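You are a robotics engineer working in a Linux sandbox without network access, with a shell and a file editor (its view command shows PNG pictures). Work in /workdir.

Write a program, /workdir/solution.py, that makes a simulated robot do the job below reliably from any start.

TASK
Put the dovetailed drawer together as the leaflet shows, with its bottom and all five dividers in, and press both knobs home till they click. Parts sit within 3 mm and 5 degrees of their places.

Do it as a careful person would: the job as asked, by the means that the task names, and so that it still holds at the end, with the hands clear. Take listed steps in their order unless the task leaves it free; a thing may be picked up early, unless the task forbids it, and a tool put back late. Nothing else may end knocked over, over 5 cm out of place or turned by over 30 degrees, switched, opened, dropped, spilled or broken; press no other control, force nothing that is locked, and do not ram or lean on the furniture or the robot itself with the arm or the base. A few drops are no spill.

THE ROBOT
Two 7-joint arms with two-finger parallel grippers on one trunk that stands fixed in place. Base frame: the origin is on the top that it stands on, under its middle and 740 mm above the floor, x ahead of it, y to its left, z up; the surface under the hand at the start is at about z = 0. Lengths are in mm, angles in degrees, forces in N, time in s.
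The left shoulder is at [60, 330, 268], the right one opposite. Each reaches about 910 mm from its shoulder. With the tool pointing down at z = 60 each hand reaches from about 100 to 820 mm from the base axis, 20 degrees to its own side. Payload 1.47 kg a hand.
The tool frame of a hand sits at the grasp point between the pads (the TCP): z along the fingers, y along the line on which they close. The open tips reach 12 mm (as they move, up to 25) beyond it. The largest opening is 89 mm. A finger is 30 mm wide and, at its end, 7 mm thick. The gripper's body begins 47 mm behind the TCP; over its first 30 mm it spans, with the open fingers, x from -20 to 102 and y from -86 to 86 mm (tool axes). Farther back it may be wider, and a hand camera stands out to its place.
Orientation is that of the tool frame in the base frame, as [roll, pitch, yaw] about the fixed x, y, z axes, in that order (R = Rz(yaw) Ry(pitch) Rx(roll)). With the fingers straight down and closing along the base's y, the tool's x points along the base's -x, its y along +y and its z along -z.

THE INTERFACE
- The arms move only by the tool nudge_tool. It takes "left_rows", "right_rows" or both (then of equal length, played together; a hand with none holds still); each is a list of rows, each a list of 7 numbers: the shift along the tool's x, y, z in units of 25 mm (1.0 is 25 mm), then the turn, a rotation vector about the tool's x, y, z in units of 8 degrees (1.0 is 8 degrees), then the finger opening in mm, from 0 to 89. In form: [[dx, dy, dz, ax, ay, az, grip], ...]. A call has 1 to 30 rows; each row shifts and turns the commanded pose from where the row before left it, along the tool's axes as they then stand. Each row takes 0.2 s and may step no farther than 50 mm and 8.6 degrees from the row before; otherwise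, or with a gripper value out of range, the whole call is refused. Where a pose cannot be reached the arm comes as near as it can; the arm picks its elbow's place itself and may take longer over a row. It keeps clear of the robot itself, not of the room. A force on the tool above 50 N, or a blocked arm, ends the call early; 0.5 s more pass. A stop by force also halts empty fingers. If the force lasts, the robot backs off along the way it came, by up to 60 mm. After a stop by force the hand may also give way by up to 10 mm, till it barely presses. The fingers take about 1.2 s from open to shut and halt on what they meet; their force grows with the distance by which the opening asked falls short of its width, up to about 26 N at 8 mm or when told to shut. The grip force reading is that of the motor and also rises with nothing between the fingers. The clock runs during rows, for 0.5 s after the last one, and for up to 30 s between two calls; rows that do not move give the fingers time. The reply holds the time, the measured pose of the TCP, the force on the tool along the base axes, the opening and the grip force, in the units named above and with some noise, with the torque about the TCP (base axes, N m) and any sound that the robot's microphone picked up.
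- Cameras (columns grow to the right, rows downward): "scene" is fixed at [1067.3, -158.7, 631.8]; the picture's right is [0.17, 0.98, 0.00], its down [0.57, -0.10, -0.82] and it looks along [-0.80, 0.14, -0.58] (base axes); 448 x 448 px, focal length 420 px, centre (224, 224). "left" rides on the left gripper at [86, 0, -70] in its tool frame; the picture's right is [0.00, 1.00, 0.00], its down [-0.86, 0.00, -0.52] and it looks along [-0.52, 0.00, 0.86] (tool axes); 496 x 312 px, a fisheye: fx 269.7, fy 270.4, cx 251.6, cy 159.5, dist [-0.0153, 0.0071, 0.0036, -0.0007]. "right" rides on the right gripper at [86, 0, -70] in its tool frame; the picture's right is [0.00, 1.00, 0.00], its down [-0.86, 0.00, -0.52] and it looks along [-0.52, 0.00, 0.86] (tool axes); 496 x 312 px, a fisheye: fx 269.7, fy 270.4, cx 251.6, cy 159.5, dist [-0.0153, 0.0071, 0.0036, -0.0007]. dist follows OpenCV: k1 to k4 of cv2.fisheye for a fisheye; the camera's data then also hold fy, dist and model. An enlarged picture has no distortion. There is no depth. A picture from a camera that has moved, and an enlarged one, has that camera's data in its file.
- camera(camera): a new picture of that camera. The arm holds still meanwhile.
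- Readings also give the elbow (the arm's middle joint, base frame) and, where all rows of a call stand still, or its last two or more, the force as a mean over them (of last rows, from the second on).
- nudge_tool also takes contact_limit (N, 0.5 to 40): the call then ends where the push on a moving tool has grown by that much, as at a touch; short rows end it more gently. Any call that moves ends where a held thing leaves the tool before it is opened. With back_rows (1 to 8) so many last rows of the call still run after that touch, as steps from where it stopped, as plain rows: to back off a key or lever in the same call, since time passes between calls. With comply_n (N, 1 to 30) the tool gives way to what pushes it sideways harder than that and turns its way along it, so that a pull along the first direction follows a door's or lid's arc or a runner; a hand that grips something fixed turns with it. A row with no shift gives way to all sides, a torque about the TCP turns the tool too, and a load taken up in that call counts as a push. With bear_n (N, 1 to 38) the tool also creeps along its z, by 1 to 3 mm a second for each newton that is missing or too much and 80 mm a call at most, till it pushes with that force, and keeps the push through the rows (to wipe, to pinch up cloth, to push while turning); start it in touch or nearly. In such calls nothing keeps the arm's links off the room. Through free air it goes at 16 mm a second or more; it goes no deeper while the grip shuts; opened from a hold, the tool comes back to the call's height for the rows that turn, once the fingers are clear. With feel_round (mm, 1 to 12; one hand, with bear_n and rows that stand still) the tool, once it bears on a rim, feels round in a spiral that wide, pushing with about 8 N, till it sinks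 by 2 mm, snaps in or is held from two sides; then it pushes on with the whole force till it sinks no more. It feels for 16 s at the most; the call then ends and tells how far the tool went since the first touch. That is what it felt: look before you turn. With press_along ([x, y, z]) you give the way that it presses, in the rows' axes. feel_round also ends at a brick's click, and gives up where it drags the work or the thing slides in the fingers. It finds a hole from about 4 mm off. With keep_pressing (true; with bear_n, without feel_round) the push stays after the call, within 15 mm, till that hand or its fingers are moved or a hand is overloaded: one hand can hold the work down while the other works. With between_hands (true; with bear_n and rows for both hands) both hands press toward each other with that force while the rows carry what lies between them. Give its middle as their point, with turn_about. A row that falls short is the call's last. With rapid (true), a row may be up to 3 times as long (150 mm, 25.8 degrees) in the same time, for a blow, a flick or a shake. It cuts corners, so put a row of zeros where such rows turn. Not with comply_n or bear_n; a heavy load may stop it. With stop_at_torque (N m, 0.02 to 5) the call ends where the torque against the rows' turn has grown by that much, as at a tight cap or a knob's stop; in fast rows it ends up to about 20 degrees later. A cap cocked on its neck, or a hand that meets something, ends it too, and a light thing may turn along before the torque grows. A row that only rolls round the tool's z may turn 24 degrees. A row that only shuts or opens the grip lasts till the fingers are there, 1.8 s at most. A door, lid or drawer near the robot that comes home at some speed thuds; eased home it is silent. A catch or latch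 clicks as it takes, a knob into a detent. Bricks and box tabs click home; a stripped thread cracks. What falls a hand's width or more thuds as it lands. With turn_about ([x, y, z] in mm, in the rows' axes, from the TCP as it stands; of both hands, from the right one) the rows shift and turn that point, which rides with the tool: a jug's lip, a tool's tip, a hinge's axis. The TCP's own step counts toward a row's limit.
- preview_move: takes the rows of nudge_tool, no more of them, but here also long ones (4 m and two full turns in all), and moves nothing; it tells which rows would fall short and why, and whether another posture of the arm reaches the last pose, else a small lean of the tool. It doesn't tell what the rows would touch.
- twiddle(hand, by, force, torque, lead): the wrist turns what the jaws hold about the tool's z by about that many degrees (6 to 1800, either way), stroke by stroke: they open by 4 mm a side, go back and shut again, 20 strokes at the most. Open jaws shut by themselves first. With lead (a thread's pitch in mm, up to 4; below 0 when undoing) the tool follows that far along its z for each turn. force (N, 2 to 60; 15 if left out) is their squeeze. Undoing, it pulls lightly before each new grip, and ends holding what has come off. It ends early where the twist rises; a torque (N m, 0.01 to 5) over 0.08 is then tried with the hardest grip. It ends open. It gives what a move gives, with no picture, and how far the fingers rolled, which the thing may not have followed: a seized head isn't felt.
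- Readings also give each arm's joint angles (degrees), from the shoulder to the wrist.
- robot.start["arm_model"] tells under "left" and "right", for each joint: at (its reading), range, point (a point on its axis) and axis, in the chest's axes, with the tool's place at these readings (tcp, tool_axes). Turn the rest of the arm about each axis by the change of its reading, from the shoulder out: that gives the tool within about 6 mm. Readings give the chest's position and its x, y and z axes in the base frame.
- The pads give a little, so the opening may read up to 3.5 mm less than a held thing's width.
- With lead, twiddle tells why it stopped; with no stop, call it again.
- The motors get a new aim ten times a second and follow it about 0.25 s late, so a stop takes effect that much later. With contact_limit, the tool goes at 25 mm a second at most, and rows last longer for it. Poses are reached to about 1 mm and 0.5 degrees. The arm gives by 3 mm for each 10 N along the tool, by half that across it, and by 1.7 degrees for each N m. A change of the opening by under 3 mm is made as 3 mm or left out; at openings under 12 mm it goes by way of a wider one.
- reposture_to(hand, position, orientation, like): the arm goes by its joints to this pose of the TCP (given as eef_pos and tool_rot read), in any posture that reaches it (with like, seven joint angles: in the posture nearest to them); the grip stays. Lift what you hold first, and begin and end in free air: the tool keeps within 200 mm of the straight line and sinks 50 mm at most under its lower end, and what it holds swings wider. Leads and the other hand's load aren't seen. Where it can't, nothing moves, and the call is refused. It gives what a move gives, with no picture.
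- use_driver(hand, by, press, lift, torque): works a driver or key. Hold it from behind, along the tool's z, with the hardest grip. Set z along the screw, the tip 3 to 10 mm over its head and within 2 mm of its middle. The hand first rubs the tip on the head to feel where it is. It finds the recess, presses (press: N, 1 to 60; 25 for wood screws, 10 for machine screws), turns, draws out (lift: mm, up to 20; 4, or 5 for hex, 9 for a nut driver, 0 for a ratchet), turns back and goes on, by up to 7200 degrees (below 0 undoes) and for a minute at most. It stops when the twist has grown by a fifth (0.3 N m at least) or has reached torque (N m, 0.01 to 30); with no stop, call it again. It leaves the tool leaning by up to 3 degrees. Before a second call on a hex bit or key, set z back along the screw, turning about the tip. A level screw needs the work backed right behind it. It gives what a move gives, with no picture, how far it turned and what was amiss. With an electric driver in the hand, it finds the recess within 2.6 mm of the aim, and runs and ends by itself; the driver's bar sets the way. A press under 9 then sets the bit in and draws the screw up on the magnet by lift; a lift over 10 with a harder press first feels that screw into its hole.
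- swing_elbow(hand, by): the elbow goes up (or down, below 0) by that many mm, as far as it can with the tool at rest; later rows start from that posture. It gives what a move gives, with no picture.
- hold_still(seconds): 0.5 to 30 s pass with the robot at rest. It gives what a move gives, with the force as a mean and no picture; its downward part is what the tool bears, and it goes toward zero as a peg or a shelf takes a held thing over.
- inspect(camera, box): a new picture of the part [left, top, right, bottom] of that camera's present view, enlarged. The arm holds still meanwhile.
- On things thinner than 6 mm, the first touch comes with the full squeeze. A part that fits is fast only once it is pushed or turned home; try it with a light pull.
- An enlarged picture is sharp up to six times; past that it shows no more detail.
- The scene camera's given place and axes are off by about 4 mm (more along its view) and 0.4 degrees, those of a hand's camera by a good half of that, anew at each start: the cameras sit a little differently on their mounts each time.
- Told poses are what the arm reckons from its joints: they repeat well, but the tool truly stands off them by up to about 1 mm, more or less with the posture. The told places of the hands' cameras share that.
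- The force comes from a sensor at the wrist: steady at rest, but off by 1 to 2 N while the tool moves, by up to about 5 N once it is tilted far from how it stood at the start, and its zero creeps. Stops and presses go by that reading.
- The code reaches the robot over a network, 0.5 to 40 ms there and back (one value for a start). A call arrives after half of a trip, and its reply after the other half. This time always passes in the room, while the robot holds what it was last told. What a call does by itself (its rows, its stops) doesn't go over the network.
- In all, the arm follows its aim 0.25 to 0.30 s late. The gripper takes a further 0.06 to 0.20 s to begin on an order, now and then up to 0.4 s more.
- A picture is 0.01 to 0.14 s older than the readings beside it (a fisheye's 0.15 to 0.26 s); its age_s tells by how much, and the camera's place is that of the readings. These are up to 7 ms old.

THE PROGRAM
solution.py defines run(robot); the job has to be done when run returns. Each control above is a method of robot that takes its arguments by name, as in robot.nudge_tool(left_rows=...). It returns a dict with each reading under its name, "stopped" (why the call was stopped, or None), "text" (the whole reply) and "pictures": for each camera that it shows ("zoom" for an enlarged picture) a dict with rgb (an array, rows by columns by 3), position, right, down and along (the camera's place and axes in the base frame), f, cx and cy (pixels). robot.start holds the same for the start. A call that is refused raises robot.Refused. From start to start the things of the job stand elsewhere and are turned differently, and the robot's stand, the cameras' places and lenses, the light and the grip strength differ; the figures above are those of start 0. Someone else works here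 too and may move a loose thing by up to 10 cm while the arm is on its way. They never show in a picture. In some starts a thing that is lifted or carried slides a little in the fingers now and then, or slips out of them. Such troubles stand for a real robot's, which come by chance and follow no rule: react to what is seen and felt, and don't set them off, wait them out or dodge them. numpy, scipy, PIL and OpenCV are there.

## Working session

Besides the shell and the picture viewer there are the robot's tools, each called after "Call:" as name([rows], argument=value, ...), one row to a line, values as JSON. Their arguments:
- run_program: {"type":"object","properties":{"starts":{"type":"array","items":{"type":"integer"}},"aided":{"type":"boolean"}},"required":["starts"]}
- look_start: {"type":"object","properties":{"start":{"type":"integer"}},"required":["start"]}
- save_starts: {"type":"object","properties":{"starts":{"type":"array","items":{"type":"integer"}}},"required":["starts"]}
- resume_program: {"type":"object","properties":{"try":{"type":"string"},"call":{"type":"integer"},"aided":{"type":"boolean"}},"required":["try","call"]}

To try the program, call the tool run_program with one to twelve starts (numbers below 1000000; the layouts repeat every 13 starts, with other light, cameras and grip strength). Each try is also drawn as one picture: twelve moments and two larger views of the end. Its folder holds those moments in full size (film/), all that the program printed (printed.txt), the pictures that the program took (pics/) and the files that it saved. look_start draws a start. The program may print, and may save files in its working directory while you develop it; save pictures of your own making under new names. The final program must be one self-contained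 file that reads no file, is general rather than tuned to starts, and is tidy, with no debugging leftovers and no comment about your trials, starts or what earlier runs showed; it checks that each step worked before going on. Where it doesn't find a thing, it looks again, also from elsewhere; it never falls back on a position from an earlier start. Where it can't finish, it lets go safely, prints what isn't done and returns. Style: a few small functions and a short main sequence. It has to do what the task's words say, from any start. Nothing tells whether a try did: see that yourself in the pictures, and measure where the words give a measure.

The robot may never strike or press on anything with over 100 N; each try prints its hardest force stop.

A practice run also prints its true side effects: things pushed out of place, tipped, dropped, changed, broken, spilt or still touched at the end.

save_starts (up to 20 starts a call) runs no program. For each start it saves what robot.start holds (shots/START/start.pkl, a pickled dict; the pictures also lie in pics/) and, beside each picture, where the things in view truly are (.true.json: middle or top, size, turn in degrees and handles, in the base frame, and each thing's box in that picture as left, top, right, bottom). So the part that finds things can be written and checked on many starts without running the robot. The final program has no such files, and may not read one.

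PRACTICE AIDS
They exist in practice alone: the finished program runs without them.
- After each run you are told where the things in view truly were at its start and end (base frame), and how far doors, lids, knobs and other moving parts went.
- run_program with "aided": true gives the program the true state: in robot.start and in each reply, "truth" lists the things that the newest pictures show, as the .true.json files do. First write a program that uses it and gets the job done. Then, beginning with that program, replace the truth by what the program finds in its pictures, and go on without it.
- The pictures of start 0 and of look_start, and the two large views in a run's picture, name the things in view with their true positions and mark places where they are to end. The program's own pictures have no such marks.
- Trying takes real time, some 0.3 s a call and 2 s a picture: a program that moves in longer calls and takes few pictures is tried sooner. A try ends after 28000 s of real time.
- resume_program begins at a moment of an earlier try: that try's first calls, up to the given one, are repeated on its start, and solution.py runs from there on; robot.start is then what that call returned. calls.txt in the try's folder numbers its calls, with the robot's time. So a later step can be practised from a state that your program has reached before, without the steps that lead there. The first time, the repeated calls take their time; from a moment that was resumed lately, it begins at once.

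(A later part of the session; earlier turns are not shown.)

Call:
run_program(starts=[82,83,84,85,86,87,88,89,90,91,92,93], aided=true)

```text
start 82: the program ran to its end; ended at 1761 s after 1377 calls; force stops 0; side effects: none; picture: runs/038_start82/film.png
truly, at the start (base frame, mm): oak drawer front middle [147.0, -53.0, 31.0], turned -102.0 degrees; left drawer side middle [320.0, -261.0, 31.0], turned -92.0 degrees; right drawer side middle [278.0, -196.0, 31.0], turned -89.0 degrees; drawer back middle [348.0, -336.0, 25.0], turned -6.0 degrees; plywood drawer bottom middle [472.0, 229.0, 84.0], turned -71.0 degrees; long divider middle [407.0, 207.0, 32.0], turned -71.0 degrees; long divider middle [441.0, 218.0, 32.0], turned -71.0 degrees; short divider middle [305.0, 172.0, 32.0], turned -71.0 degrees; short divider middle [339.0, 183.0, 32.0], turned -71.0 degrees; short divider middle [373.0, 195.0, 32.0], turned -71.0 degrees; walnut knob middle [420.0, -91.0, 10.0], turned 104.0 degrees; walnut knob middle [220.0, -136.0, 10.0], turned -44.0 degrees; dovetailed drawer leaflet middle [568.0, -114.0, 133.0], turned -92.0 degrees; divider rack middle [390.0, 201.0, 13.0], turned -71.0 degrees; cup hinge middle [395.0, 397.0, 38.0], turned -99.0 degrees; knob block middle [185.0, -270.0, 8.0], turned -90.0 degrees
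truly, at the end (base frame, mm): oak drawer front middle [262.0, 2.0, 31.0], turned -179.0 degrees; left drawer side middle [362.0, -74.0, 31.0], turned -179.0 degrees; right drawer side middle [166.0, -77.0, 31.0], turned -179.0 degrees; drawer back middle [265.0, -131.0, 37.0], turned 1.0 degrees; plywood drawer bottom middle [263.0, -80.0, 10.0], turned 1.0 degrees; long divider middle [264.0, -86.0, 32.0], turned -179.0 degrees; long divider middle [263.0, -47.0, 32.0], turned -179.0 degrees; short divider middle [219.0, -67.0, 32.0], turned -88.0 degrees; short divider middle [310.0, -66.0, 32.0], turned 91.0 degrees; short divider middle [264.0, -66.0, 32.0], turned -88.0 degrees; walnut knob middle [214.0, 17.0, 35.0], turned 1.0 degrees; walnut knob middle [310.0, 18.0, 35.0], turned -179.0 degrees
Setback: the right side has slipped out of the left hand. @288
The drawer is together, and both knobs are home.
calls 1377 t 1760.9

start 83: the program ran to its end; ended at 2115 s after 1567 calls; force stops 0; side effects: none; picture: runs/038_start83/film.png
truly, at the start (base frame, mm): oak drawer front middle [204.0, -128.0, 31.0], turned -80.0 degrees; left drawer side middle [350.0, -330.0, 31.0], turned -79.0 degrees; right drawer side middle [376.0, -221.0, 31.0], turned -111.0 degrees; drawer back middle [406.0, -378.0, 25.0], turned 2.0 degrees; plywood drawer bottom middle [385.0, 187.0, 84.0], turned -60.0 degrees; long divider middle [325.0, 152.0, 32.0], turned -60.0 degrees; long divider middle [356.0, 170.0, 32.0], turned -60.0 degrees; short divider middle [232.0, 97.0, 32.0], turned -60.0 degrees; short divider middle [263.0, 115.0, 32.0], turned -60.0 degrees; short divider middle [294.0, 134.0, 32.0], turned -60.0 degrees; walnut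 knob middle [462.0, -427.0, 10.0], turned -131.0 degrees; walnut knob middle [157.0, -290.0, 10.0], turned 137.0 degrees; knob block middle [235.0, -320.0, 8.0], turned -90.0 degrees; divider rack middle [310.0, 143.0, 13.0], turned -60.0 degrees; dovetailed drawer leaflet middle [585.0, -60.0, 133.0], turned -91.0 degrees; cup hinge middle [365.0, 347.0, 38.0], turned -78.0 degrees
truly, at the end (base frame, mm): oak drawer front middle [357.0, -115.0, 31.0], turned 15.0 degrees; left drawer side middle [242.0, -66.0, 31.0], turned 15.0 degrees; right drawer side middle [431.0, -15.0, 31.0], turned 15.0 degrees; drawer back middle [322.0, 14.0, 37.0], turned -165.0 degrees; plywood drawer bottom middle [336.0, -37.0, 10.0], turned 15.0 degrees; long divider middle [333.0, -30.0, 32.0], turned 15.0 degrees; long divider middle [344.0, -68.0, 32.0], turned 15.0 degrees; short divider middle [382.0, -37.0, 32.0], turned -75.0 degrees; short divider middle [295.0, -61.0, 32.0], turned 105.0 degrees; short divider middle [339.0, -49.0, 32.0], turned -75.0 degrees; walnut knob middle [407.0, -117.0, 35.0], turned -165.0 degrees; walnut knob middle [314.0, -142.0, 35.0], turned -165.0 degrees
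truly, parts that move: way bar (green end pushed in: it drives in; red: o slides from -5 (shut) to 5 (open) mm: 5 at the start, 5 to 5 on the way, 5 at the end; electric cross screwdriver shaft turns from 0 (shut) to 360 (open) degrees: -0 at the start, -0 to -0 on the way, -0 at the end
Setback: the front has slipped out of the left hand. @203
Setback: the knob has slipped out of the right hand. @1396
The drawer is together, and both knobs are home.
calls 1567 t 2115.2

start 84: the program ran to its end; ended at 1574 s after 1234 calls; force stops 0; side effects: none; picture: runs/038_start84/film.png
truly, at the start (base frame, mm): oak drawer front middle [230.0, -92.0, 31.0], turned -96.0 degrees; left drawer side middle [339.0, -268.0, 31.0], turned -119.0 degrees; right drawer side middle [327.0, -346.0, 31.0], turned -81.0 degrees; drawer back middle [364.0, -425.0, 25.0], turned -6.0 degrees; plywood drawer bottom middle [428.0, 205.0, 84.0], turned -67.0 degrees; long divider middle [365.0, 179.0, 32.0], turned -67.0 degrees; long divider middle [398.0, 193.0, 32.0], turned -67.0 degrees; short divider middle [265.0, 138.0, 32.0], turned -67.0 degrees; short divider middle [298.0, 151.0, 32.0], turned -67.0 degrees; short divider middle [331.0, 165.0, 32.0], turned -67.0 degrees; walnut knob middle [430.0, -52.0, 10.0], turned 93.0 degrees; walnut knob middle [100.0, -423.0, 10.0], turned -39.0 degrees; divider rack middle [348.0, 172.0, 13.0], turned -67.0 degrees; cup hinge middle [395.0, 347.0, 38.0], turned -99.0 degrees; dovetailed drawer leaflet middle [596.0, -125.0, 133.0], turned -91.0 degrees; cup hinge middle [315.0, 347.0, 38.0], turned -78.0 degrees
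truly, at the end (base frame, mm): oak drawer front middle [268.0, -38.0, 31.0], turned -165.0 degrees; left drawer side middle [382.0, -88.0, 31.0], turned -165.0 degrees; right drawer side middle [192.0, -137.0, 31.0], turned -165.0 degrees; drawer back middle [301.0, -167.0, 37.0], turned 15.0 degrees; plywood drawer bottom middle [288.0, -116.0, 10.0], turned -165.0 degrees; long divider middle [290.0, -123.0, 32.0], turned 14.0 degrees; long divider middle [280.0, -85.0, 32.0], turned 14.0 degrees; short divider middle [241.0, -115.0, 32.0], turned 105.0 degrees; short divider middle [329.0, -93.0, 32.0], turned -75.0 degrees; short divider middle [285.0, -104.0, 32.0], turned 105.0 degrees; walnut knob middle [310.0, -11.0, 35.0], turned -165.0 degrees; walnut knob middle [217.0, -35.0, 35.0], turned -166.0 degrees
truly, parts that move: way bar (green end pushed in: it drives in; red: o slides from -5 (shut) to 5 (open) mm: 5 at the start, 5 to 5 on the way, 5 at the end
The drawer is together, and both knobs are home.
calls 1234 t 1574.2

start 85: the program ran to its end; ended at 1918 s after 1419 calls; force stops 0; side effects: none; picture: runs/038_start85/film.png
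truly, at the start (base frame, mm): oak drawer front middle [150.0, -67.0, 31.0], turned -82.0 degrees; left drawer side middle [297.0, -222.0, 31.0], turned -88.0 degrees; right drawer side middle [317.0, -267.0, 31.0], turned -94.0 degrees; drawer back middle [322.0, -318.0, 25.0], turned -7.0 degrees; plywood drawer bottom middle [340.0, 220.0, 84.0], turned -95.0 degrees; long divider middle [271.0, 225.0, 32.0], turned -95.0 degrees; long divider middle [307.0, 222.0, 32.0], turned -95.0 degrees; short divider middle [164.0, 235.0, 32.0], turned -95.0 degrees; short divider middle [200.0, 232.0, 32.0], turned -95.0 degrees; short divider middle [235.0, 228.0, 32.0], turned -95.0 degrees; walnut knob middle [37.0, -220.0, 10.0], turned -127.0 degrees; walnut knob middle [270.0, -172.0, 10.0], turned -58.0 degrees; dovetailed drawer leaflet middle [557.0, -163.0, 133.0], turned -91.0 degrees; divider rack middle [253.0, 227.0, 13.0], turned -95.0 degrees; knob block middle [185.0, -270.0, 8.0], turned -90.0 degrees; cup hinge middle [395.0, 397.0, 38.0], turned -99.0 degrees
truly, at the end (base frame, mm): oak drawer front middle [322.0, 36.0, 31.0], turned 180.0 degrees; left drawer side middle [420.0, -41.0, 31.0], turned -180.0 degrees; right drawer side middle [223.0, -41.0, 31.0], turned 180.0 degrees; drawer back middle [322.0, -97.0, 37.0], turned 0.0 degrees; plywood drawer bottom middle [322.0, -45.0, 10.0], turned 180.0 degrees; long divider middle [323.0, -52.0, 32.0], turned 0.0 degrees; long divider middle [323.0, -12.0, 32.0], turned 0.0 degrees; short divider middle [164.0, 235.0, 32.0], turned -95.0 degrees; short divider middle [368.0, -33.0, 32.0], turned -90.0 degrees; short divider middle [322.0, -32.0, 32.0], turned 90.0 degrees; walnut knob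 middle [37.0, -220.0, 10.0], turned -127.0 degrees; walnut knob middle [270.0, -172.0, 10.0], turned -58.0 degrees; dovetailed drawer leaflet middle [557.0, -163.0, 133.0], turned -91.0 degrees; divider rack middle [254.0, 227.0, 13.0], turned -95.0 degrees; knob block middle [185.0, -270.0, 8.0], turned -90.0 degrees; cup hinge middle [315.0, 397.0, 38.0], turned -78.0 degrees
Setback: the back has slipped out of the left hand. @472
Setback: the back does not come up. @705
Setback: the back has slipped out of the left hand. @706
Setback: no arm can bring the short divider to its place. @1416
ENDED 1416 SystemError('too many setbacks')
calls 1416 t 1917.9

start 86: the program ran to its end; ended at 1667 s after 1346 calls; force stops 0; side effects: none; picture: runs/038_start86/film.png
truly, at the start (base frame, mm): oak drawer front middle [292.0, 240.0, 31.0], turned 38.0 degrees; left drawer side middle [239.0, 344.0, 31.0], turned 71.0 degrees; right drawer side middle [340.0, 490.0, 31.0], turned 35.0 degrees; drawer back middle [399.0, 526.0, 25.0], turned 143.0 degrees; plywood drawer bottom middle [12.0, 185.0, 84.0], turned 52.0 degrees; long divider middle [66.0, 142.0, 32.0], turned 52.0 degrees; long divider middle [38.0, 164.0, 32.0], turned 52.0 degrees; short divider middle [151.0, 75.0, 32.0], turned 52.0 degrees; short divider middle [123.0, 97.0, 32.0], turned 52.0 degrees; short divider middle [94.0, 120.0, 32.0], turned 52.0 degrees; walnut knob middle [175.0, 271.0, 10.0], turned -129.0 degrees; walnut knob middle [127.0, 424.0, 10.0], turned 33.0 degrees; knob block middle [414.0, 392.0, 8.0], turned 45.0 degrees; dovetailed drawer leaflet middle [46.0, 582.0, 133.0], turned 42.0 degrees
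truly, at the end (base frame, mm): oak drawer front middle [327.0, 41.0, 31.0], turned -13.0 degrees; left drawer side middle [249.0, 138.0, 31.0], turned -14.0 degrees; right drawer side middle [440.0, 93.0, 31.0], turned -13.0 degrees; drawer back middle [358.0, 170.0, 37.0], turned 167.0 degrees; plywood drawer bottom middle [346.0, 119.0, 10.0], turned 167.0 degrees; long divider middle [347.0, 126.0, 32.0], turned 167.0 degrees; long divider middle [338.0, 88.0, 32.0], turned -13.0 degrees; short divider middle [387.0, 96.0, 32.0], turned 76.0 degrees; short divider middle [299.0, 117.0, 32.0], turned 76.0 degrees; short divider middle [343.0, 107.0, 32.0], turned 76.0 degrees; walnut knob middle [276.0, 37.0, 35.0], turned -13.0 degrees; walnut knob middle [370.0, 14.0, 35.0], turned 167.0 degrees; dovetailed drawer leaflet middle [46.0, 582.0, 133.0], turned 42.0 degrees
Setback: the left arm finds no clear way. @560
The drawer is together, and both knobs are home.
calls 1328 t 1667.0

start 87: the program ran to its end; ended at 1464 s after 1183 calls; force stops 0; side effects: none; picture: runs/038_start87/film.png
truly, at the start (base frame, mm): oak drawer front middle [179.0, -53.0, 31.0], turned -67.0 degrees; left drawer side middle [314.0, -213.0, 31.0], turned -78.0 degrees; right drawer side middle [368.0, -271.0, 31.0], turned -85.0 degrees; drawer back middle [330.0, -378.0, 25.0], turned 6.0 degrees; plywood drawer bottom middle [426.0, 214.0, 84.0], turned -80.0 degrees; long divider middle [358.0, 202.0, 32.0], turned -80.0 degrees; long divider middle [393.0, 208.0, 32.0], turned -80.0 degrees; short divider middle [252.0, 183.0, 32.0], turned -80.0 degrees; short divider middle [287.0, 189.0, 32.0], turned -80.0 degrees; short divider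 middle [322.0, 196.0, 32.0], turned -80.0 degrees; walnut knob middle [275.0, 30.0, 10.0], turned -97.0 degrees; walnut knob middle [365.0, 60.0, 10.0], turned -161.0 degrees; dovetailed drawer leaflet middle [581.0, -94.0, 133.0], turned -88.0 degrees; divider rack middle [340.0, 199.0, 13.0], turned -80.0 degrees; cup hinge middle [395.0, 397.0, 38.0], turned -99.0 degrees; cup hinge middle [315.0, 397.0, 38.0], turned -78.0 degrees
truly, at the end (base frame, mm): oak drawer front middle [333.0, -140.0, 31.0], turned 14.0 degrees; left drawer side middle [219.0, -90.0, 31.0], turned 14.0 degrees; right drawer side middle [409.0, -41.0, 31.0], turned 14.0 degrees; drawer back middle [301.0, -11.0, 37.0], turned -166.0 degrees; plywood drawer bottom middle [314.0, -62.0, 10.0], turned 14.0 degrees; long divider middle [312.0, -55.0, 32.0], turned -166.0 degrees; long divider middle [322.0, -93.0, 32.0], turned -166.0 degrees; short divider middle [361.0, -63.0, 32.0], turned -76.0 degrees; short divider middle [273.0, -85.0, 32.0], turned -76.0 degrees; short divider middle [316.0, -74.0, 32.0], turned 104.0 degrees; walnut knob middle [291.0, -167.0, 35.0], turned -166.0 degrees; walnut knob middle [384.0, -143.0, 35.0], turned -166.0 degrees
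The drawer is together, and both knobs are home.
calls 1183 t 1464.4

start 88: the program ran to its end; ended at 1532 s after 1216 calls; force stops 0; side effects: none; picture: runs/038_start88/film.png
truly, at the start (base frame, mm): oak drawer front middle [236.0, -123.0, 31.0], turned -68.0 degrees; left drawer side middle [398.0, -252.0, 31.0], turned -73.0 degrees; right drawer side middle [395.0, -349.0, 31.0], turned -89.0 degrees; drawer back middle [406.0, -412.0, 25.0], turned -10.0 degrees; plywood drawer bottom middle [352.0, 201.0, 84.0], turned -64.0 degrees; long divider middle [291.0, 171.0, 32.0], turned -64.0 degrees; long divider middle [323.0, 187.0, 32.0], turned -64.0 degrees; short divider middle [194.0, 123.0, 32.0], turned -64.0 degrees; short divider middle [226.0, 139.0, 32.0], turned -64.0 degrees; short divider middle [258.0, 155.0, 32.0], turned -64.0 degrees; walnut knob middle [371.0, -163.0, 10.0], turned 0.0 degrees; walnut knob middle [452.0, -190.0, 10.0], turned -121.0 degrees; divider rack middle [274.0, 163.0, 13.0], turned -64.0 degrees; cup hinge middle [365.0, 347.0, 38.0], turned -78.0 degrees; cup hinge middle [445.0, 347.0, 38.0], turned -99.0 degrees; knob block middle [235.0, -320.0, 8.0], turned -90.0 degrees
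truly, at the end (base frame, mm): oak drawer front middle [380.0, 19.0, 31.0], turned -179.0 degrees; left drawer side middle [479.0, -56.0, 31.0], turned -179.0 degrees; right drawer side middle [283.0, -59.0, 31.0], turned -179.0 degrees; drawer back middle [382.0, -113.0, 37.0], turned 1.0 degrees; plywood drawer bottom middle [381.0, -61.0, 10.0], turned -179.0 degrees; long divider middle [381.0, -68.0, 32.0], turned 1.0 degrees; long divider middle [381.0, -29.0, 32.0], turned -179.0 degrees; short divider middle [336.0, -49.0, 32.0], turned -89.0 degrees; short divider middle [427.0, -48.0, 32.0], turned 90.0 degrees; short divider middle [382.0, -48.0, 32.0], turned 90.0 degrees; walnut knob middle [428.0, 36.0, 35.0], turned -179.0 degrees; walnut knob middle [332.0, 35.0, 35.0], turned 1.0 degrees
truly, parts that move: way bar (green end pushed in: it drives in; red: o slides from -5 (shut) to 5 (open) mm: 5 at the start, 5 to 5 on the way, 5 at the end; electric cross screwdriver shaft turns from 0 (shut) to 360 (open) degrees: -0 at the start, -0 to -0 on the way, -0 at the end
The drawer is together, and both knobs are home.
calls 1216 t 1532.4

start 89: the program ran to its end; ended at 1520 s after 1225 calls; force stops 0; side effects: none; picture: runs/038_start89/film.png
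truly, at the start (base frame, mm): oak drawer front middle [208.0, -66.0, 31.0], turned -103.0 degrees; left drawer side middle [366.0, -177.0, 31.0], turned -84.0 degrees; right drawer side middle [349.0, -274.0, 31.0], turned -89.0 degrees; drawer back middle [278.0, -359.0, 25.0], turned 2.0 degrees; plywood drawer bottom middle [379.0, 160.0, 84.0], turned -99.0 degrees; long divider middle [311.0, 171.0, 32.0], turned -99.0 degrees; long divider middle [347.0, 165.0, 32.0], turned -99.0 degrees; short divider middle [204.0, 187.0, 32.0], turned -99.0 degrees; short divider middle [240.0, 182.0, 32.0], turned -99.0 degrees; short divider middle [275.0, 176.0, 32.0], turned -99.0 degrees; walnut knob middle [93.0, -186.0, 10.0], turned -166.0 degrees; walnut knob middle [120.0, -95.0, 10.0], turned -164.0 degrees; dovetailed drawer leaflet middle [555.0, -149.0, 133.0], turned -90.0 degrees; divider rack middle [293.0, 174.0, 13.0], turned -99.0 degrees; knob block middle [185.0, -270.0, 8.0], turned -90.0 degrees; cup hinge middle [395.0, 397.0, 38.0], turned -99.0 degrees
truly, at the end (base frame, mm): oak drawer front middle [321.0, -94.0, 31.0], turned -1.0 degrees; left drawer side middle [224.0, -16.0, 31.0], turned -1.0 degrees; right drawer side middle [419.0, -18.0, 31.0], turned -1.0 degrees; drawer back middle [322.0, 39.0, 37.0], turned 179.0 degrees; plywood drawer bottom middle [322.0, -13.0, 10.0], turned -1.0 degrees; long divider middle [321.0, -6.0, 32.0], turned 179.0 degrees; long divider middle [321.0, -45.0, 32.0], turned -1.0 degrees; short divider middle [366.0, -26.0, 32.0], turned -91.0 degrees; short divider middle [275.0, -25.0, 32.0], turned -91.0 degrees; short divider middle [321.0, -26.0, 32.0], turned -90.0 degrees; walnut knob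 middle [368.0, -110.0, 35.0], turned 180.0 degrees; walnut knob middle [272.0, -109.0, 35.0], turned 180.0 degrees
The drawer is together, and both knobs are home.
calls 1222 t 1520.3

start 90: the program ran to its end; ended at 1538 s after 1240 calls; force stops 0; side effects: none; picture: runs/038_start90/film.png
truly, at the start (base frame, mm): oak drawer front middle [142.0, -50.0, 31.0], turned -92.0 degrees; left drawer side middle [247.0, -152.0, 31.0], turned -123.0 degrees; right drawer side middle [318.0, -271.0, 31.0], turned -85.0 degrees; drawer back middle [331.0, -320.0, 25.0], turned 0.0 degrees; plywood drawer bottom middle [364.0, 192.0, 84.0], turned -117.0 degrees; long divider middle [303.0, 224.0, 32.0], turned -117.0 degrees; long divider middle [335.0, 207.0, 32.0], turned -117.0 degrees; short divider middle [207.0, 273.0, 32.0], turned -117.0 degrees; short divider middle [239.0, 257.0, 32.0], turned -117.0 degrees; short divider middle [271.0, 240.0, 32.0], turned -117.0 degrees; walnut knob middle [202.0, 89.0, 10.0], turned 85.0 degrees; walnut knob middle [414.0, -384.0, 10.0], turned 82.0 degrees; divider rack middle [287.0, 232.0, 13.0], turned -117.0 degrees; dovetailed drawer leaflet middle [573.0, -94.0, 133.0], turned -93.0 degrees; cup hinge middle [395.0, 397.0, 38.0], turned -99.0 degrees; cup hinge middle [315.0, 397.0, 38.0], turned -78.0 degrees
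truly, at the end (base frame, mm): oak drawer front middle [344.0, 37.0, 31.0], turned 164.0 degrees; left drawer side middle [417.0, -63.0, 31.0], turned 164.0 degrees; right drawer side middle [229.0, -10.0, 31.0], turned 164.0 degrees; drawer back middle [308.0, -90.0, 37.0], turned -16.0 degrees; plywood drawer bottom middle [323.0, -40.0, 10.0], turned 164.0 degrees; long divider middle [320.0, -47.0, 32.0], turned -16.0 degrees; long divider middle [331.0, -9.0, 32.0], turned -16.0 degrees; short divider middle [282.0, -16.0, 32.0], turned -106.0 degrees; short divider middle [369.0, -40.0, 32.0], turned 74.0 degrees; short divider middle [326.0, -28.0, 32.0], turned 74.0 degrees; walnut knob middle [395.0, 39.0, 35.0], turned -16.0 degrees; walnut knob middle [302.0, 66.0, 35.0], turned -16.0 degrees
truly, parts that move: way bar (green end pushed in: it drives in; red: o slides from -5 (shut) to 5 (open) mm: 5 at the start, 5 to 5 on the way, 5 at the end
The drawer is together, and both knobs are home.
calls 1240 t 1538.1

start 91: the program ran to its end; ended at 410 s after 298 calls; force stops 4, the hardest at 78 N; side effects: none; picture: runs/038_start91/film.png
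truly, at the start (base frame, mm): oak drawer front middle [326.0, -101.0, 31.0], turned 8.0 degrees; left drawer side middle [407.0, 84.0, 31.0], turned -6.0 degrees; right drawer side middle [541.0, 60.0, 31.0], turned -15.0 degrees; drawer back middle [611.0, 104.0, 25.0], turned 95.0 degrees; plywood drawer bottom middle [117.0, 170.0, 84.0], turned 23.0 degrees; long divider middle [144.0, 107.0, 32.0], turned 23.0 degrees; long divider middle [130.0, 140.0, 32.0], turned 23.0 degrees; short divider middle [187.0, 8.0, 32.0], turned 23.0 degrees; short divider middle [172.0, 41.0, 32.0], turned 23.0 degrees; short divider middle [158.0, 74.0, 32.0], turned 23.0 degrees; walnut knob middle [536.0, -174.0, 10.0], turned -55.0 degrees; walnut knob middle [261.0, -191.0, 10.0], turned -16.0 degrees; dovetailed drawer leaflet middle [399.0, 346.0, 133.0], turned -1.0 degrees; knob block middle [520.0, -65.0, 8.0], turned 0.0 degrees; divider rack middle [151.0, 91.0, 13.0], turned 23.0 degrees
truly, at the end (base frame, mm): oak drawer front middle [341.0, -291.0, 31.0], turned 15.0 degrees; left drawer side middle [226.0, -242.0, 31.0], turned 15.0 degrees; right drawer side middle [541.0, 60.0, 31.0], turned -15.0 degrees; drawer back middle [611.0, 104.0, 25.0], turned 95.0 degrees; plywood drawer bottom middle [117.0, 170.0, 84.0], turned 23.0 degrees; long divider middle [144.0, 107.0, 32.0], turned 23.0 degrees; long divider middle [130.0, 140.0, 32.0], turned 23.0 degrees; short divider middle [187.0, 8.0, 32.0], turned 23.0 degrees; short divider middle [172.0, 41.0, 32.0], turned 23.0 degrees; short divider middle [158.0, 74.0, 32.0], turned 23.0 degrees; walnut knob middle [536.0, -174.0, 10.0], turned -55.0 degrees; walnut knob middle [298.0, 9.0, 10.0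], turned 143.0 degrees; dovetailed drawer leaflet middle [399.0, 346.0, 133.0], turned -1.0 degrees
Setback: the left arm was stopped: stopped (left hand): the force on the tool passed its limit at 50 N (the readings are from after the stop); the commanded pose is now the measured one. @257
Setback: the left arm was stopped: stopped (left hand): the force on the tool passed its limit at 75 N (the readings are from after the stop); the commanded pose is now the measured one. @292
Setback: the left arm was stopped: stopped (left hand): the force on the tool passed its limit at 56 N (the readings are from after the stop); the commanded pose is now the measured one. @293
Setback: the left arm was stopped: stopped (left hand): the force on the tool passed its limit at 78 N (the readings are from after the stop); the commanded pose is now the measured one. @294
ENDED 294 SystemError('too many setbacks')
calls 294 t 409.6

start 92: the program ran to its end; ended at 1844 s after 1417 calls; force stops 0; side effects: none; picture: runs/038_start92/film.png
truly, at the start (base frame, mm): oak drawer front middle [238.0, -87.0, 31.0], turned -92.0 degrees; left drawer side middle [412.0, -253.0, 31.0], turned -73.0 degrees; right drawer side middle [355.0, -348.0, 31.0], turned -97.0 degrees; drawer back middle [290.0, -400.0, 25.0], turned 5.0 degrees; plywood drawer bottom middle [396.0, 201.0, 84.0], turned -61.0 degrees; long divider middle [336.0, 168.0, 32.0], turned -61.0 degrees; long divider middle [368.0, 186.0, 32.0], turned -61.0 degrees; short divider middle [242.0, 116.0, 32.0], turned -61.0 degrees; short divider middle [273.0, 134.0, 32.0], turned -61.0 degrees; short divider middle [305.0, 151.0, 32.0], turned -61.0 degrees; walnut knob middle [109.0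, -159.0, 10.0], turned -50.0 degrees; walnut knob middle [302.0, -193.0, 10.0], turned -59.0 degrees; dovetailed drawer leaflet middle [625.0, -190.0, 133.0], turned -95.0 degrees; divider rack middle [320.0, 160.0, 13.0], turned -61.0 degrees; knob block middle [235.0, -320.0, 8.0], turned -90.0 degrees; cup hinge middle [365.0, 347.0, 38.0], turned -78.0 degrees
truly, at the end (base frame, mm): oak drawer front middle [380.0, -119.0, 31.0], turned 0.0 degrees; left drawer side middle [282.0, -42.0, 31.0], turned 0.0 degrees; right drawer side middle [478.0, -42.0, 31.0], turned 0.0 degrees; drawer back middle [380.0, 14.0, 37.0], turned 180.0 degrees; plywood drawer bottom middle [380.0, -38.0, 10.0], turned -180.0 degrees; long divider middle [380.0, -31.0, 32.0], turned 0.0 degrees; long divider middle [380.0, -71.0, 32.0], turned 0.0 degrees; short divider middle [426.0, -51.0, 32.0], turned 90.0 degrees; short divider middle [335.0, -51.0, 32.0], turned 90.0 degrees; short divider middle [381.0, -51.0, 32.0], turned 90.0 degrees; walnut knob middle [428.0, -135.0, 35.0], turned 0.0 degrees; walnut knob middle [332.0, -135.0, 35.0], turned 0.0 degrees
truly, parts that move: way bar (green end pushed in: it drives in; red: o slides from -5 (shut) to 5 (open) mm: 5 at the start, 5 to 5 on the way, 5 at the end; electric cross screwdriver shaft turns from 0 (shut) to 360 (open) degrees: -0 at the start, -0 to -0 on the way, -0 at the end
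Setback: the right side has slipped out of the right hand. @272
The drawer is together, and both knobs are home.
calls 1417 t 1844.2

start 93: the program ran to its end; ended at 1497 s after 1209 calls; force stops 0; side effects: none; picture: runs/038_start93/film.png
truly, at the start (base frame, mm): oak drawer front middle [200.0, -56.0, 31.0], turned -70.0 degrees; left drawer side middle [297.0, -239.0, 31.0], turned -102.0 degrees; right drawer side middle [342.0, -307.0, 31.0], turned -89.0 degrees; drawer back middle [287.0, -359.0, 25.0], turned 5.0 degrees; plywood drawer bottom middle [394.0, 169.0, 84.0], turned -123.0 degrees; long divider middle [336.0, 206.0, 32.0], turned -123.0 degrees; long divider middle [366.0, 187.0, 32.0], turned -123.0 degrees; short divider middle [245.0, 265.0, 32.0], turned -123.0 degrees; short divider middle [275.0, 245.0, 32.0], turned -123.0 degrees; short divider middle [306.0, 226.0, 32.0], turned -123.0 degrees; walnut knob middle [104.0, -68.0, 10.0], turned -131.0 degrees; walnut knob middle [313.0, -175.0, 10.0], turned -42.0 degrees; dovetailed drawer leaflet middle [571.0, -179.0, 133.0], turned -90.0 degrees; divider rack middle [321.0, 216.0, 13.0], turned -123.0 degrees; cup hinge middle [395.0, 397.0, 38.0], turned -99.0 degrees; cup hinge middle [315.0, 397.0, 38.0], turned -78.0 degrees
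truly, at the end (base frame, mm): oak drawer front middle [258.0, 22.0, 31.0], turned -179.0 degrees; left drawer side middle [357.0, -53.0, 31.0], turned -179.0 degrees; right drawer side middle [162.0, -56.0, 31.0], turned -179.0 degrees; drawer back middle [261.0, -110.0, 37.0], turned 1.0 degrees; plywood drawer bottom middle [260.0, -59.0, 10.0], turned -179.0 degrees; long divider middle [260.0, -65.0, 32.0], turned 1.0 degrees; long divider middle [260.0, -25.0, 32.0], turned 1.0 degrees; short divider middle [215.0, -46.0, 32.0], turned 90.0 degrees; short divider middle [306.0, -45.0, 32.0], turned -89.0 degrees; short divider middle [260.0, -45.0, 32.0], turned -89.0 degrees; walnut knob middle [210.0, 37.0, 35.0], turned 1.0 degrees; walnut knob middle [306.0, 39.0, 35.0], turned -179.0 degrees
truly, parts that move: way bar (green end pushed in: it drives in; red: o slides from -5 (shut) to 5 (open) mm: 5 at the start, 5 to 5 on the way, 5 at the end
The drawer is together, and both knobs are home.
calls 1209 t 1497.0
```

```bash
cd /workdir; cp -r src /tmp/src_v8; grep -n "" runs/038_start91/log.txt | awk -F: '{print}' | cut -d: -f2- | awk '$1>=225' | grep -v "^[0-9]* [0-9]*s        " | cut -c1-330 | head -90
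```

```text
228 328s FIT#11 6 views; drawer: moved [-0.2  0.1 -0.3 -0.   0.  -0. ]; witness: moved [ 0.5 -0.6 -0.1 -0.  -0.1 -0.1]; left side: moved [-0.2 -0.   0.4 -0.1 -0.2 -0. ];
229 329s    nudge l n1 limNone pos [ 225.4 -241.4  129.6] rot [-179.5   -0.5  -74.9] F [-0.2 -0.1 -0.8] M [0.01, -0.01, 0.02] o 14.0 q [73 29  1 94 -1 56  0]   
230 336s    nudge l n30 lim5 pos [ 225.5 -242.    93.9] rot [-179.5   -0.5  -74.9] F [-0.4  0.3 -0.6] M [-0.04, -0.05, 0.02] o 14.0 q [73 32  1 96 -1 52  0]   
231 342s    nudge l n30 lim5 pos [ 225.9 -242.4   64.7] rot [-179.6    0.   -74.9] F [-0.4  0.9  0.3] M [-0.06, -0.04, 0.02] o 14.0 q [73 35  1 96 -2 49  0] stopped in row 28 (left hand): the force on the tool changed by as much as was asked; the commanded pose now lies on the row's line, as far along as the tool got  ["stopped 
239 344s FIT#12 6 views; drawer: moved [-0.6 -0.4  0.5  0.   0.   0.1]; witness: moved [ 0.1 -0.1 -0.3 -0.   0.1  0.1]; left side: moved [ 0.  -0.   0.3  0.  -0.1  0. ];
239 344s LEFT left side [0.7 1.1] 0.8
240 345s    nudge l n1 limNone pos [ 225.7 -242.    64.8] rot [-179.6   -0.5  -74.9] F [-0.2  0.2  0.3] M [-0.03, -0.02, 0.02] o 25.9 q [73 35  1 97 -2 48  0]   
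241 347s    nudge l n7 limNone pos [ 225.4 -241.3  124.4] rot [-179.6   -0.5  -74.9] F [-0.1 -0.1  0. ] M [0.02, -0.01, 0.02] o 25.9 q [72 29  2 95 -2 56  0]   
249 349s FIT#13 6 views; drawer: moved [ 0.3 -0.2  0.3 -0.   0.  -0.1]; witness: moved [-0.7  0.8  0.7  0.1  0.   0.4]; left side: moved [ 0.4  0.   0.1 -0.  -0.1  0.1];
249 349s PROUD left side [0.1 0.4] 0.4
250 351s    nudge l n3 limNone pos [ 225.7 -239.6  193.8] rot [-179.6   -0.4  -74.9] F [-0.3  0.1 -0.5] M [0.0, -0.03, 0.01] o 25.9 q [72 25  3 89 -2 65  0]   
250 351s << drop_in left side 
250 351s >> drop_in right side
250 351s >> pick left right side
251 352s    nudge l n1 limNone pos [ 225.8 -240.7  194.3] rot [-179.6   -0.5  -74.9] F [-0.1 -0.2  0.3] M [0.03, -0.01, 0.02] o 32.1 q [72 25  3 89 -2 65  0]   
252 354s    repos r n0 limNone pos [ 373.1 -469.5  381.2] rot [-179.3   16.7  -27. ] F [ 0.5  0.4 -0.2] M [-0.07, 0.1, 0.01] o 0.0 q [-24 -11  -1 101   1 106   2]   
252 354s REFUSED reposture_to it found no way there; nothing moved [-70. -33.   0. 100.   0. 110.   0.] [-24.1 -10.7  -0.8 101.3   1.2 106.1   2.4] right [71.8 25.1  2.7 89.2 -1.7 65.2  0. ]
252 354s ROUTE right 1 3 [-24. -11.  -1. 101.   1. 106.   2.] [-70. -33.   0. 100.   0. 110.   0.] 0.1s
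252 354s REFUSED reposture_to it found no way there; nothing moved [-45. -33.   0. 100.   0. 110.   0.] [-24.1 -10.7  -0.8 101.3   1.2 106.1   2.4] right [71.8 25.1  2.7 89.2 -1.7 65.2  0. ]
252 354s ROUTE right 2 3 [-24. -11.  -1. 101.   1. 106.   2.] [-70. -33.   0. 100.   0. 110.   0.] 0.1s
252 354s REFUSED reposture_to it found no way there; nothing moved [-43.1 -21.2  -2.9  99.    0.6 105.7   4.1] [-24.1 -10.7  -0.8 101.3   1.2 106.1   2.4] right [71.8 25.1  2.7 89.2 -1.7 65.2  0. ]
253 356s    nudge l n5 limNone pos [ 344.8 -240.9  234.5] rot [-179.7   -0.5  -75. ] F [-0.3  0.   0.2] M [0.0, -0.04, 0.02] o 32.1 q [ 63  34   1  68  -1  77 -11]   
254 358s    repos l n0 limNone pos [527.  254.6 424.1] rot [-179.4   -1.7  -15. ] F [-0.3  0.3  0.3] M [-0.03, -0.04, 0.01] o 32.1 q [13  1 -3 84  0 93 -6]   
255 360s    repos l n0 limNone pos [251.5 499.2 504.9] rot [-175.    -3.6   37.4] F [ 15.8 -29.2  -3.3] M [2.53, 1.66, -3.39] o 32.1 q [-42 -34   3 101  -4 109  -3]   
256 361s    repos r n0 limNone pos [ 147.8 -572.   505. ] rot [-180.    -3.   -70.3] F [0.6 0.2 0.1] M [-0.04, 0.09, -0.01] o 0.0 q [-69 -33   0 100   0 110   1]   
257 362s    repos l n0 limNone pos [279.4 510.  497.8] rot [-175.7   -5.8   29.8] F [ 0.  -1.  -1.1] M [0.11, 0.0, 0.03] o 32.1 q [-37 -33   1 102  -3 104  -8] stopped (left hand): the force on the tool passed its limit at 50 N (the readings are from after the stop); the commanded pose is now the measured one  ['stopped (left ha
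257 362s GOFAIL aside 0.0003895168140032136 [0. 0. 0.] [ 27.7  17.1   1.7 100.6  -0.6  62.3 -75.4] [ 541.1   60.3   65.   180.     0.  -105. ]
257 362s GOFAIL None 0.0003895168140032136 [0. 0. 0.] [ 27.7  17.1   1.7 100.6  -0.6  62.3 -75.4] [ 541.1   60.3   65.   180.     0.  -105. ]
257 362s Setback: the left arm was stopped: stopped (left hand): the force on the tool passed its limit at 50 N (the readings are from after the stop); the commanded pose is now the measured one. @257
257 362s >> stand_clear
258 363s    repos l n0 limNone pos [253.3 499.  504.7] rot [-174.8   -3.4   37.4] F [ 15.8 -28.5  -3.6] M [2.43, 1.74, -3.27] o 32.1 q [-41 -34   3 101  -4 109  -3]   
258 363s << stand_clear 
258 363s >> take_stock
259 365s    nudge l n2 limNone pos [252.6 499.3 504.5] rot [-174.9   -3.5   37.4] F [ 14.  -27.4  -3.4] M [2.31, 1.6, -3.13] o 88.8 q [-41 -34   3 101  -4 109  -3]   
262 369s    nudge r n2 limNone pos [ 148.8 -572.6  505.3] rot [-179.9   -2.8  -70.1] F [0.2 0.3 0. ] M [-0.04, 0.04, -0.01] o 88.8 q [-69 -33   0 100   0 110   1]   
264 370s ROUTE left 0 3 [-41. -34.   3. 101.  -4. 109.  -3.] [-10. -44.   2. 139.  32.  88. -96.] 0.1s
265 372s    repos l n0 limNone pos [287.3 336.7 547.5] rot [-165.7  -11.7  -28.5] F [ 0.   0.5 -0.1] M [-0.06, 0.01, 0.0] o 88.8 q [-19 -46   9 103   3 105 -38]   
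266 374s    repos l n0 limNone pos [326.7 237.2 344.5] rot [179.9 -31.1 -85.5] F [-0.5 -0.2 -0.3] M [0.0, -0.04, 0.07] o 88.8 q [-10 -44   2 139  32  88 -96]   
268 375s ROUTE left 0 4 [-10. -44.   2. 139.  32.  88. -96.] [ 67. -21.   4. 124. -31.  73.  88.] 0.1s
269 378s    repos l n0 limNone pos [296.7 206.2 226.7] rot [171.   10.3 -55.3] F [-0.3 -0.2 -0.1] M [0.03, -0.03, 0.0] o 88.8 q [  6 -30  16 142  10  81 -38]   
270 379s    repos l n0 limNone pos [346.5 159.1 308.1] rot [179.2  -0.6 -18. ] F [ 0.2  0.1 -0.4] M [-0.02, 0.04, 0.01] o 88.8 q [ 31 -29  -1 131   0  77  12]   
271 381s    repos l n0 limNone pos [334.   86.6 319.7] rot [-171.1  -12.8   -4.7] F [0.1 0.7 0.1] M [-0.09, 0.03, -0.01] o 88.8 q [ 47 -25   4 128 -14  75  50]   
272 382s    repos l n0 limNone pos [292.7  -6.4 344.9] rot [179.9 -31.    9.4] F [-0.3  0.3 -0.4] M [-0.03, -0.05, -0.01] o 88.8 q [ 64 -21   6 124 -30  72  88]   
275 385s    repos l n0 limNone pos [378.  -18.  330.3] rot [179.4 -22.5 -15.2] F [-0.3  0.2 -0.4] M [-0.04, -0.05, 0.02] o 88.8 q [ 48 -16   4 123 -14  55  44]   
276 387s    repos l n0 limNone pos [499.5  21.1 345.1] rot [179.8 -31.2 -35. ] F [-0.3  0.6 -0.4] M [-0.09, -0.05, 0.01] o 88.8 q [ 37 -11  -2 122   0  38   0]   
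279 390s    repos l n0 limNone pos [494.1 209.2 345.2] rot [-180.   -31.   -15.6] F [ 0.   0.3 -0.2] M [-0.04, 0.0, 0.0] o 88.8 q [ 21 -28  -5 136  -4  41   3]   
282 394s    repos l n0 limNone pos [393.4 167.4 330.9] rot [172.3 -10.6  28.5] F [-0.2  0.3  0.1] M [-0.04, -0.01, 0.01] o 88.8 q [ 18 -32   8 132   0  66  53]   
283 396s    repos l n0 limNone pos [273.3 154.5 329.6] rot [-175.1   -9.6   72.1] F [-0.2  0.2 -0.1] M [-0.01, -0.02, 0.02] o 88.8 q [ 15 -35  22 128   4  92 104]   
284 398s    repos l n0 limNone pos [147.8 167.2 344.5] rot [179.8 -31.1 118.5] F [-0.4  0.1  0. ] M [0.01, -0.04, -0.02] o 88.8 q [ 11 -40  35 124   8 118 154]   
287 401s    repos l n0 limNone pos [218.8 307.2 344.8] rot [-179.9  -31.4  172. ] F [-0.4 -0.1  0.3] M [0.0, -0.07, -0.01] o 88.8 q [-40 -43  31 128   7 120 153]   
288 403s    repos l n0 limNone pos [155.9 426.3 344.7] rot [ 180.   -31.4 -134.7] F [-0.3 -0.5  0.2] M [0.09, -0.04, 0.01] o 88.8 q [-88 -47  27 131   6 121 154]   
291 406s    repos l n0 limNone pos [185.3 456.9 397.6] rot [-164.5  -11.5  161.2] F [-0.1 -0.1  0.1] M [0.01, 0.0, 0.03] o 88.8 q [-72 -42  17 120   4 118 103]   
292 407s    repos l n0 limNone pos [196.8 463.7 426.3] rot [-171.7   -0.6  126.4] F [-0.2  0.4 -0.5] M [-0.06, 0.0, 0.02] o 88.8 q [-64 -44  10 118   4 113  71] stopped (left hand): the force on the tool passed its limit at 75 N (the readings are from after the stop); the commanded pose is now the measured one  ['stopped (left h
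292 407s Setback: the left arm was stopped: stopped (left hand): the force on the tool passed its limit at 75 N (the readings are from after the stop); the commanded pose is now the measured one. @292
292 407s >> stand_clear
293 408s    repos l n0 limNone pos [195.5 459.9 431.4] rot [-174.1    0.2  120. ] F [-0.3 -0.3  0.3] M [0.03, -0.02, 0.01] o 88.8 q [-61 -46   9 118   4 113  66] stopped (left hand): the force on the tool passed its limit at 56 N (the readings are from after the stop); the commanded pose is now the measured one  ['stopped (left 
293 408s Setback: the left arm was stopped: stopped (left hand): the force on the tool passed its limit at 56 N (the readings are from after the stop); the commanded pose is now the measured one. @293
293 408s >> stand_clear
294 410s    repos l n0 limNone pos [196.9 457.5 438.5] rot [-179.4   -0.1  110.4] F [-0.5  0.7 -1.4] M [-0.08, -0.06, 0.0] o 88.8 q [-59 -49   7 120   5 110  57] stopped (left hand): the force on the tool passed its limit at 78 N (the readings are from after the stop); the commanded pose is now the measured one  ['stopped (left 
294 410s Setback: the left arm was stopped: stopped (left hand): the force on the tool passed its limit at 78 N (the readings are from after the stop); the commanded pose is now the measured one. @294
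294 410s ENDED 294 SystemError('too many setbacks')
294 410s Traceback (most recent call last):
  File "solution.py", line 1957, in run
    try: (resumed if 'RESUME' in globals() else _run)(DEV['spy'])
         ~~~~~~~~~~~~~~~~~~~~~~~~~~~~~~~~~~~~~~~~~~~~^^^^^^^^^^^^
  File "solution.py", line 1854, in run
    prepare(cell, kit, setbacks)
    ~~~~~~~^^^^^^^^^^^^^^^^^^^^^
  File "solution.py", line 1937, in prepare
    if len(s)>DEV.get('max',3): raise SystemError('too many setbacks')
                                ^^^^^^^^^^^^^^^^^^^^^^^^^^^^^^^^^^^^^^
SystemError: too many setbacks
```

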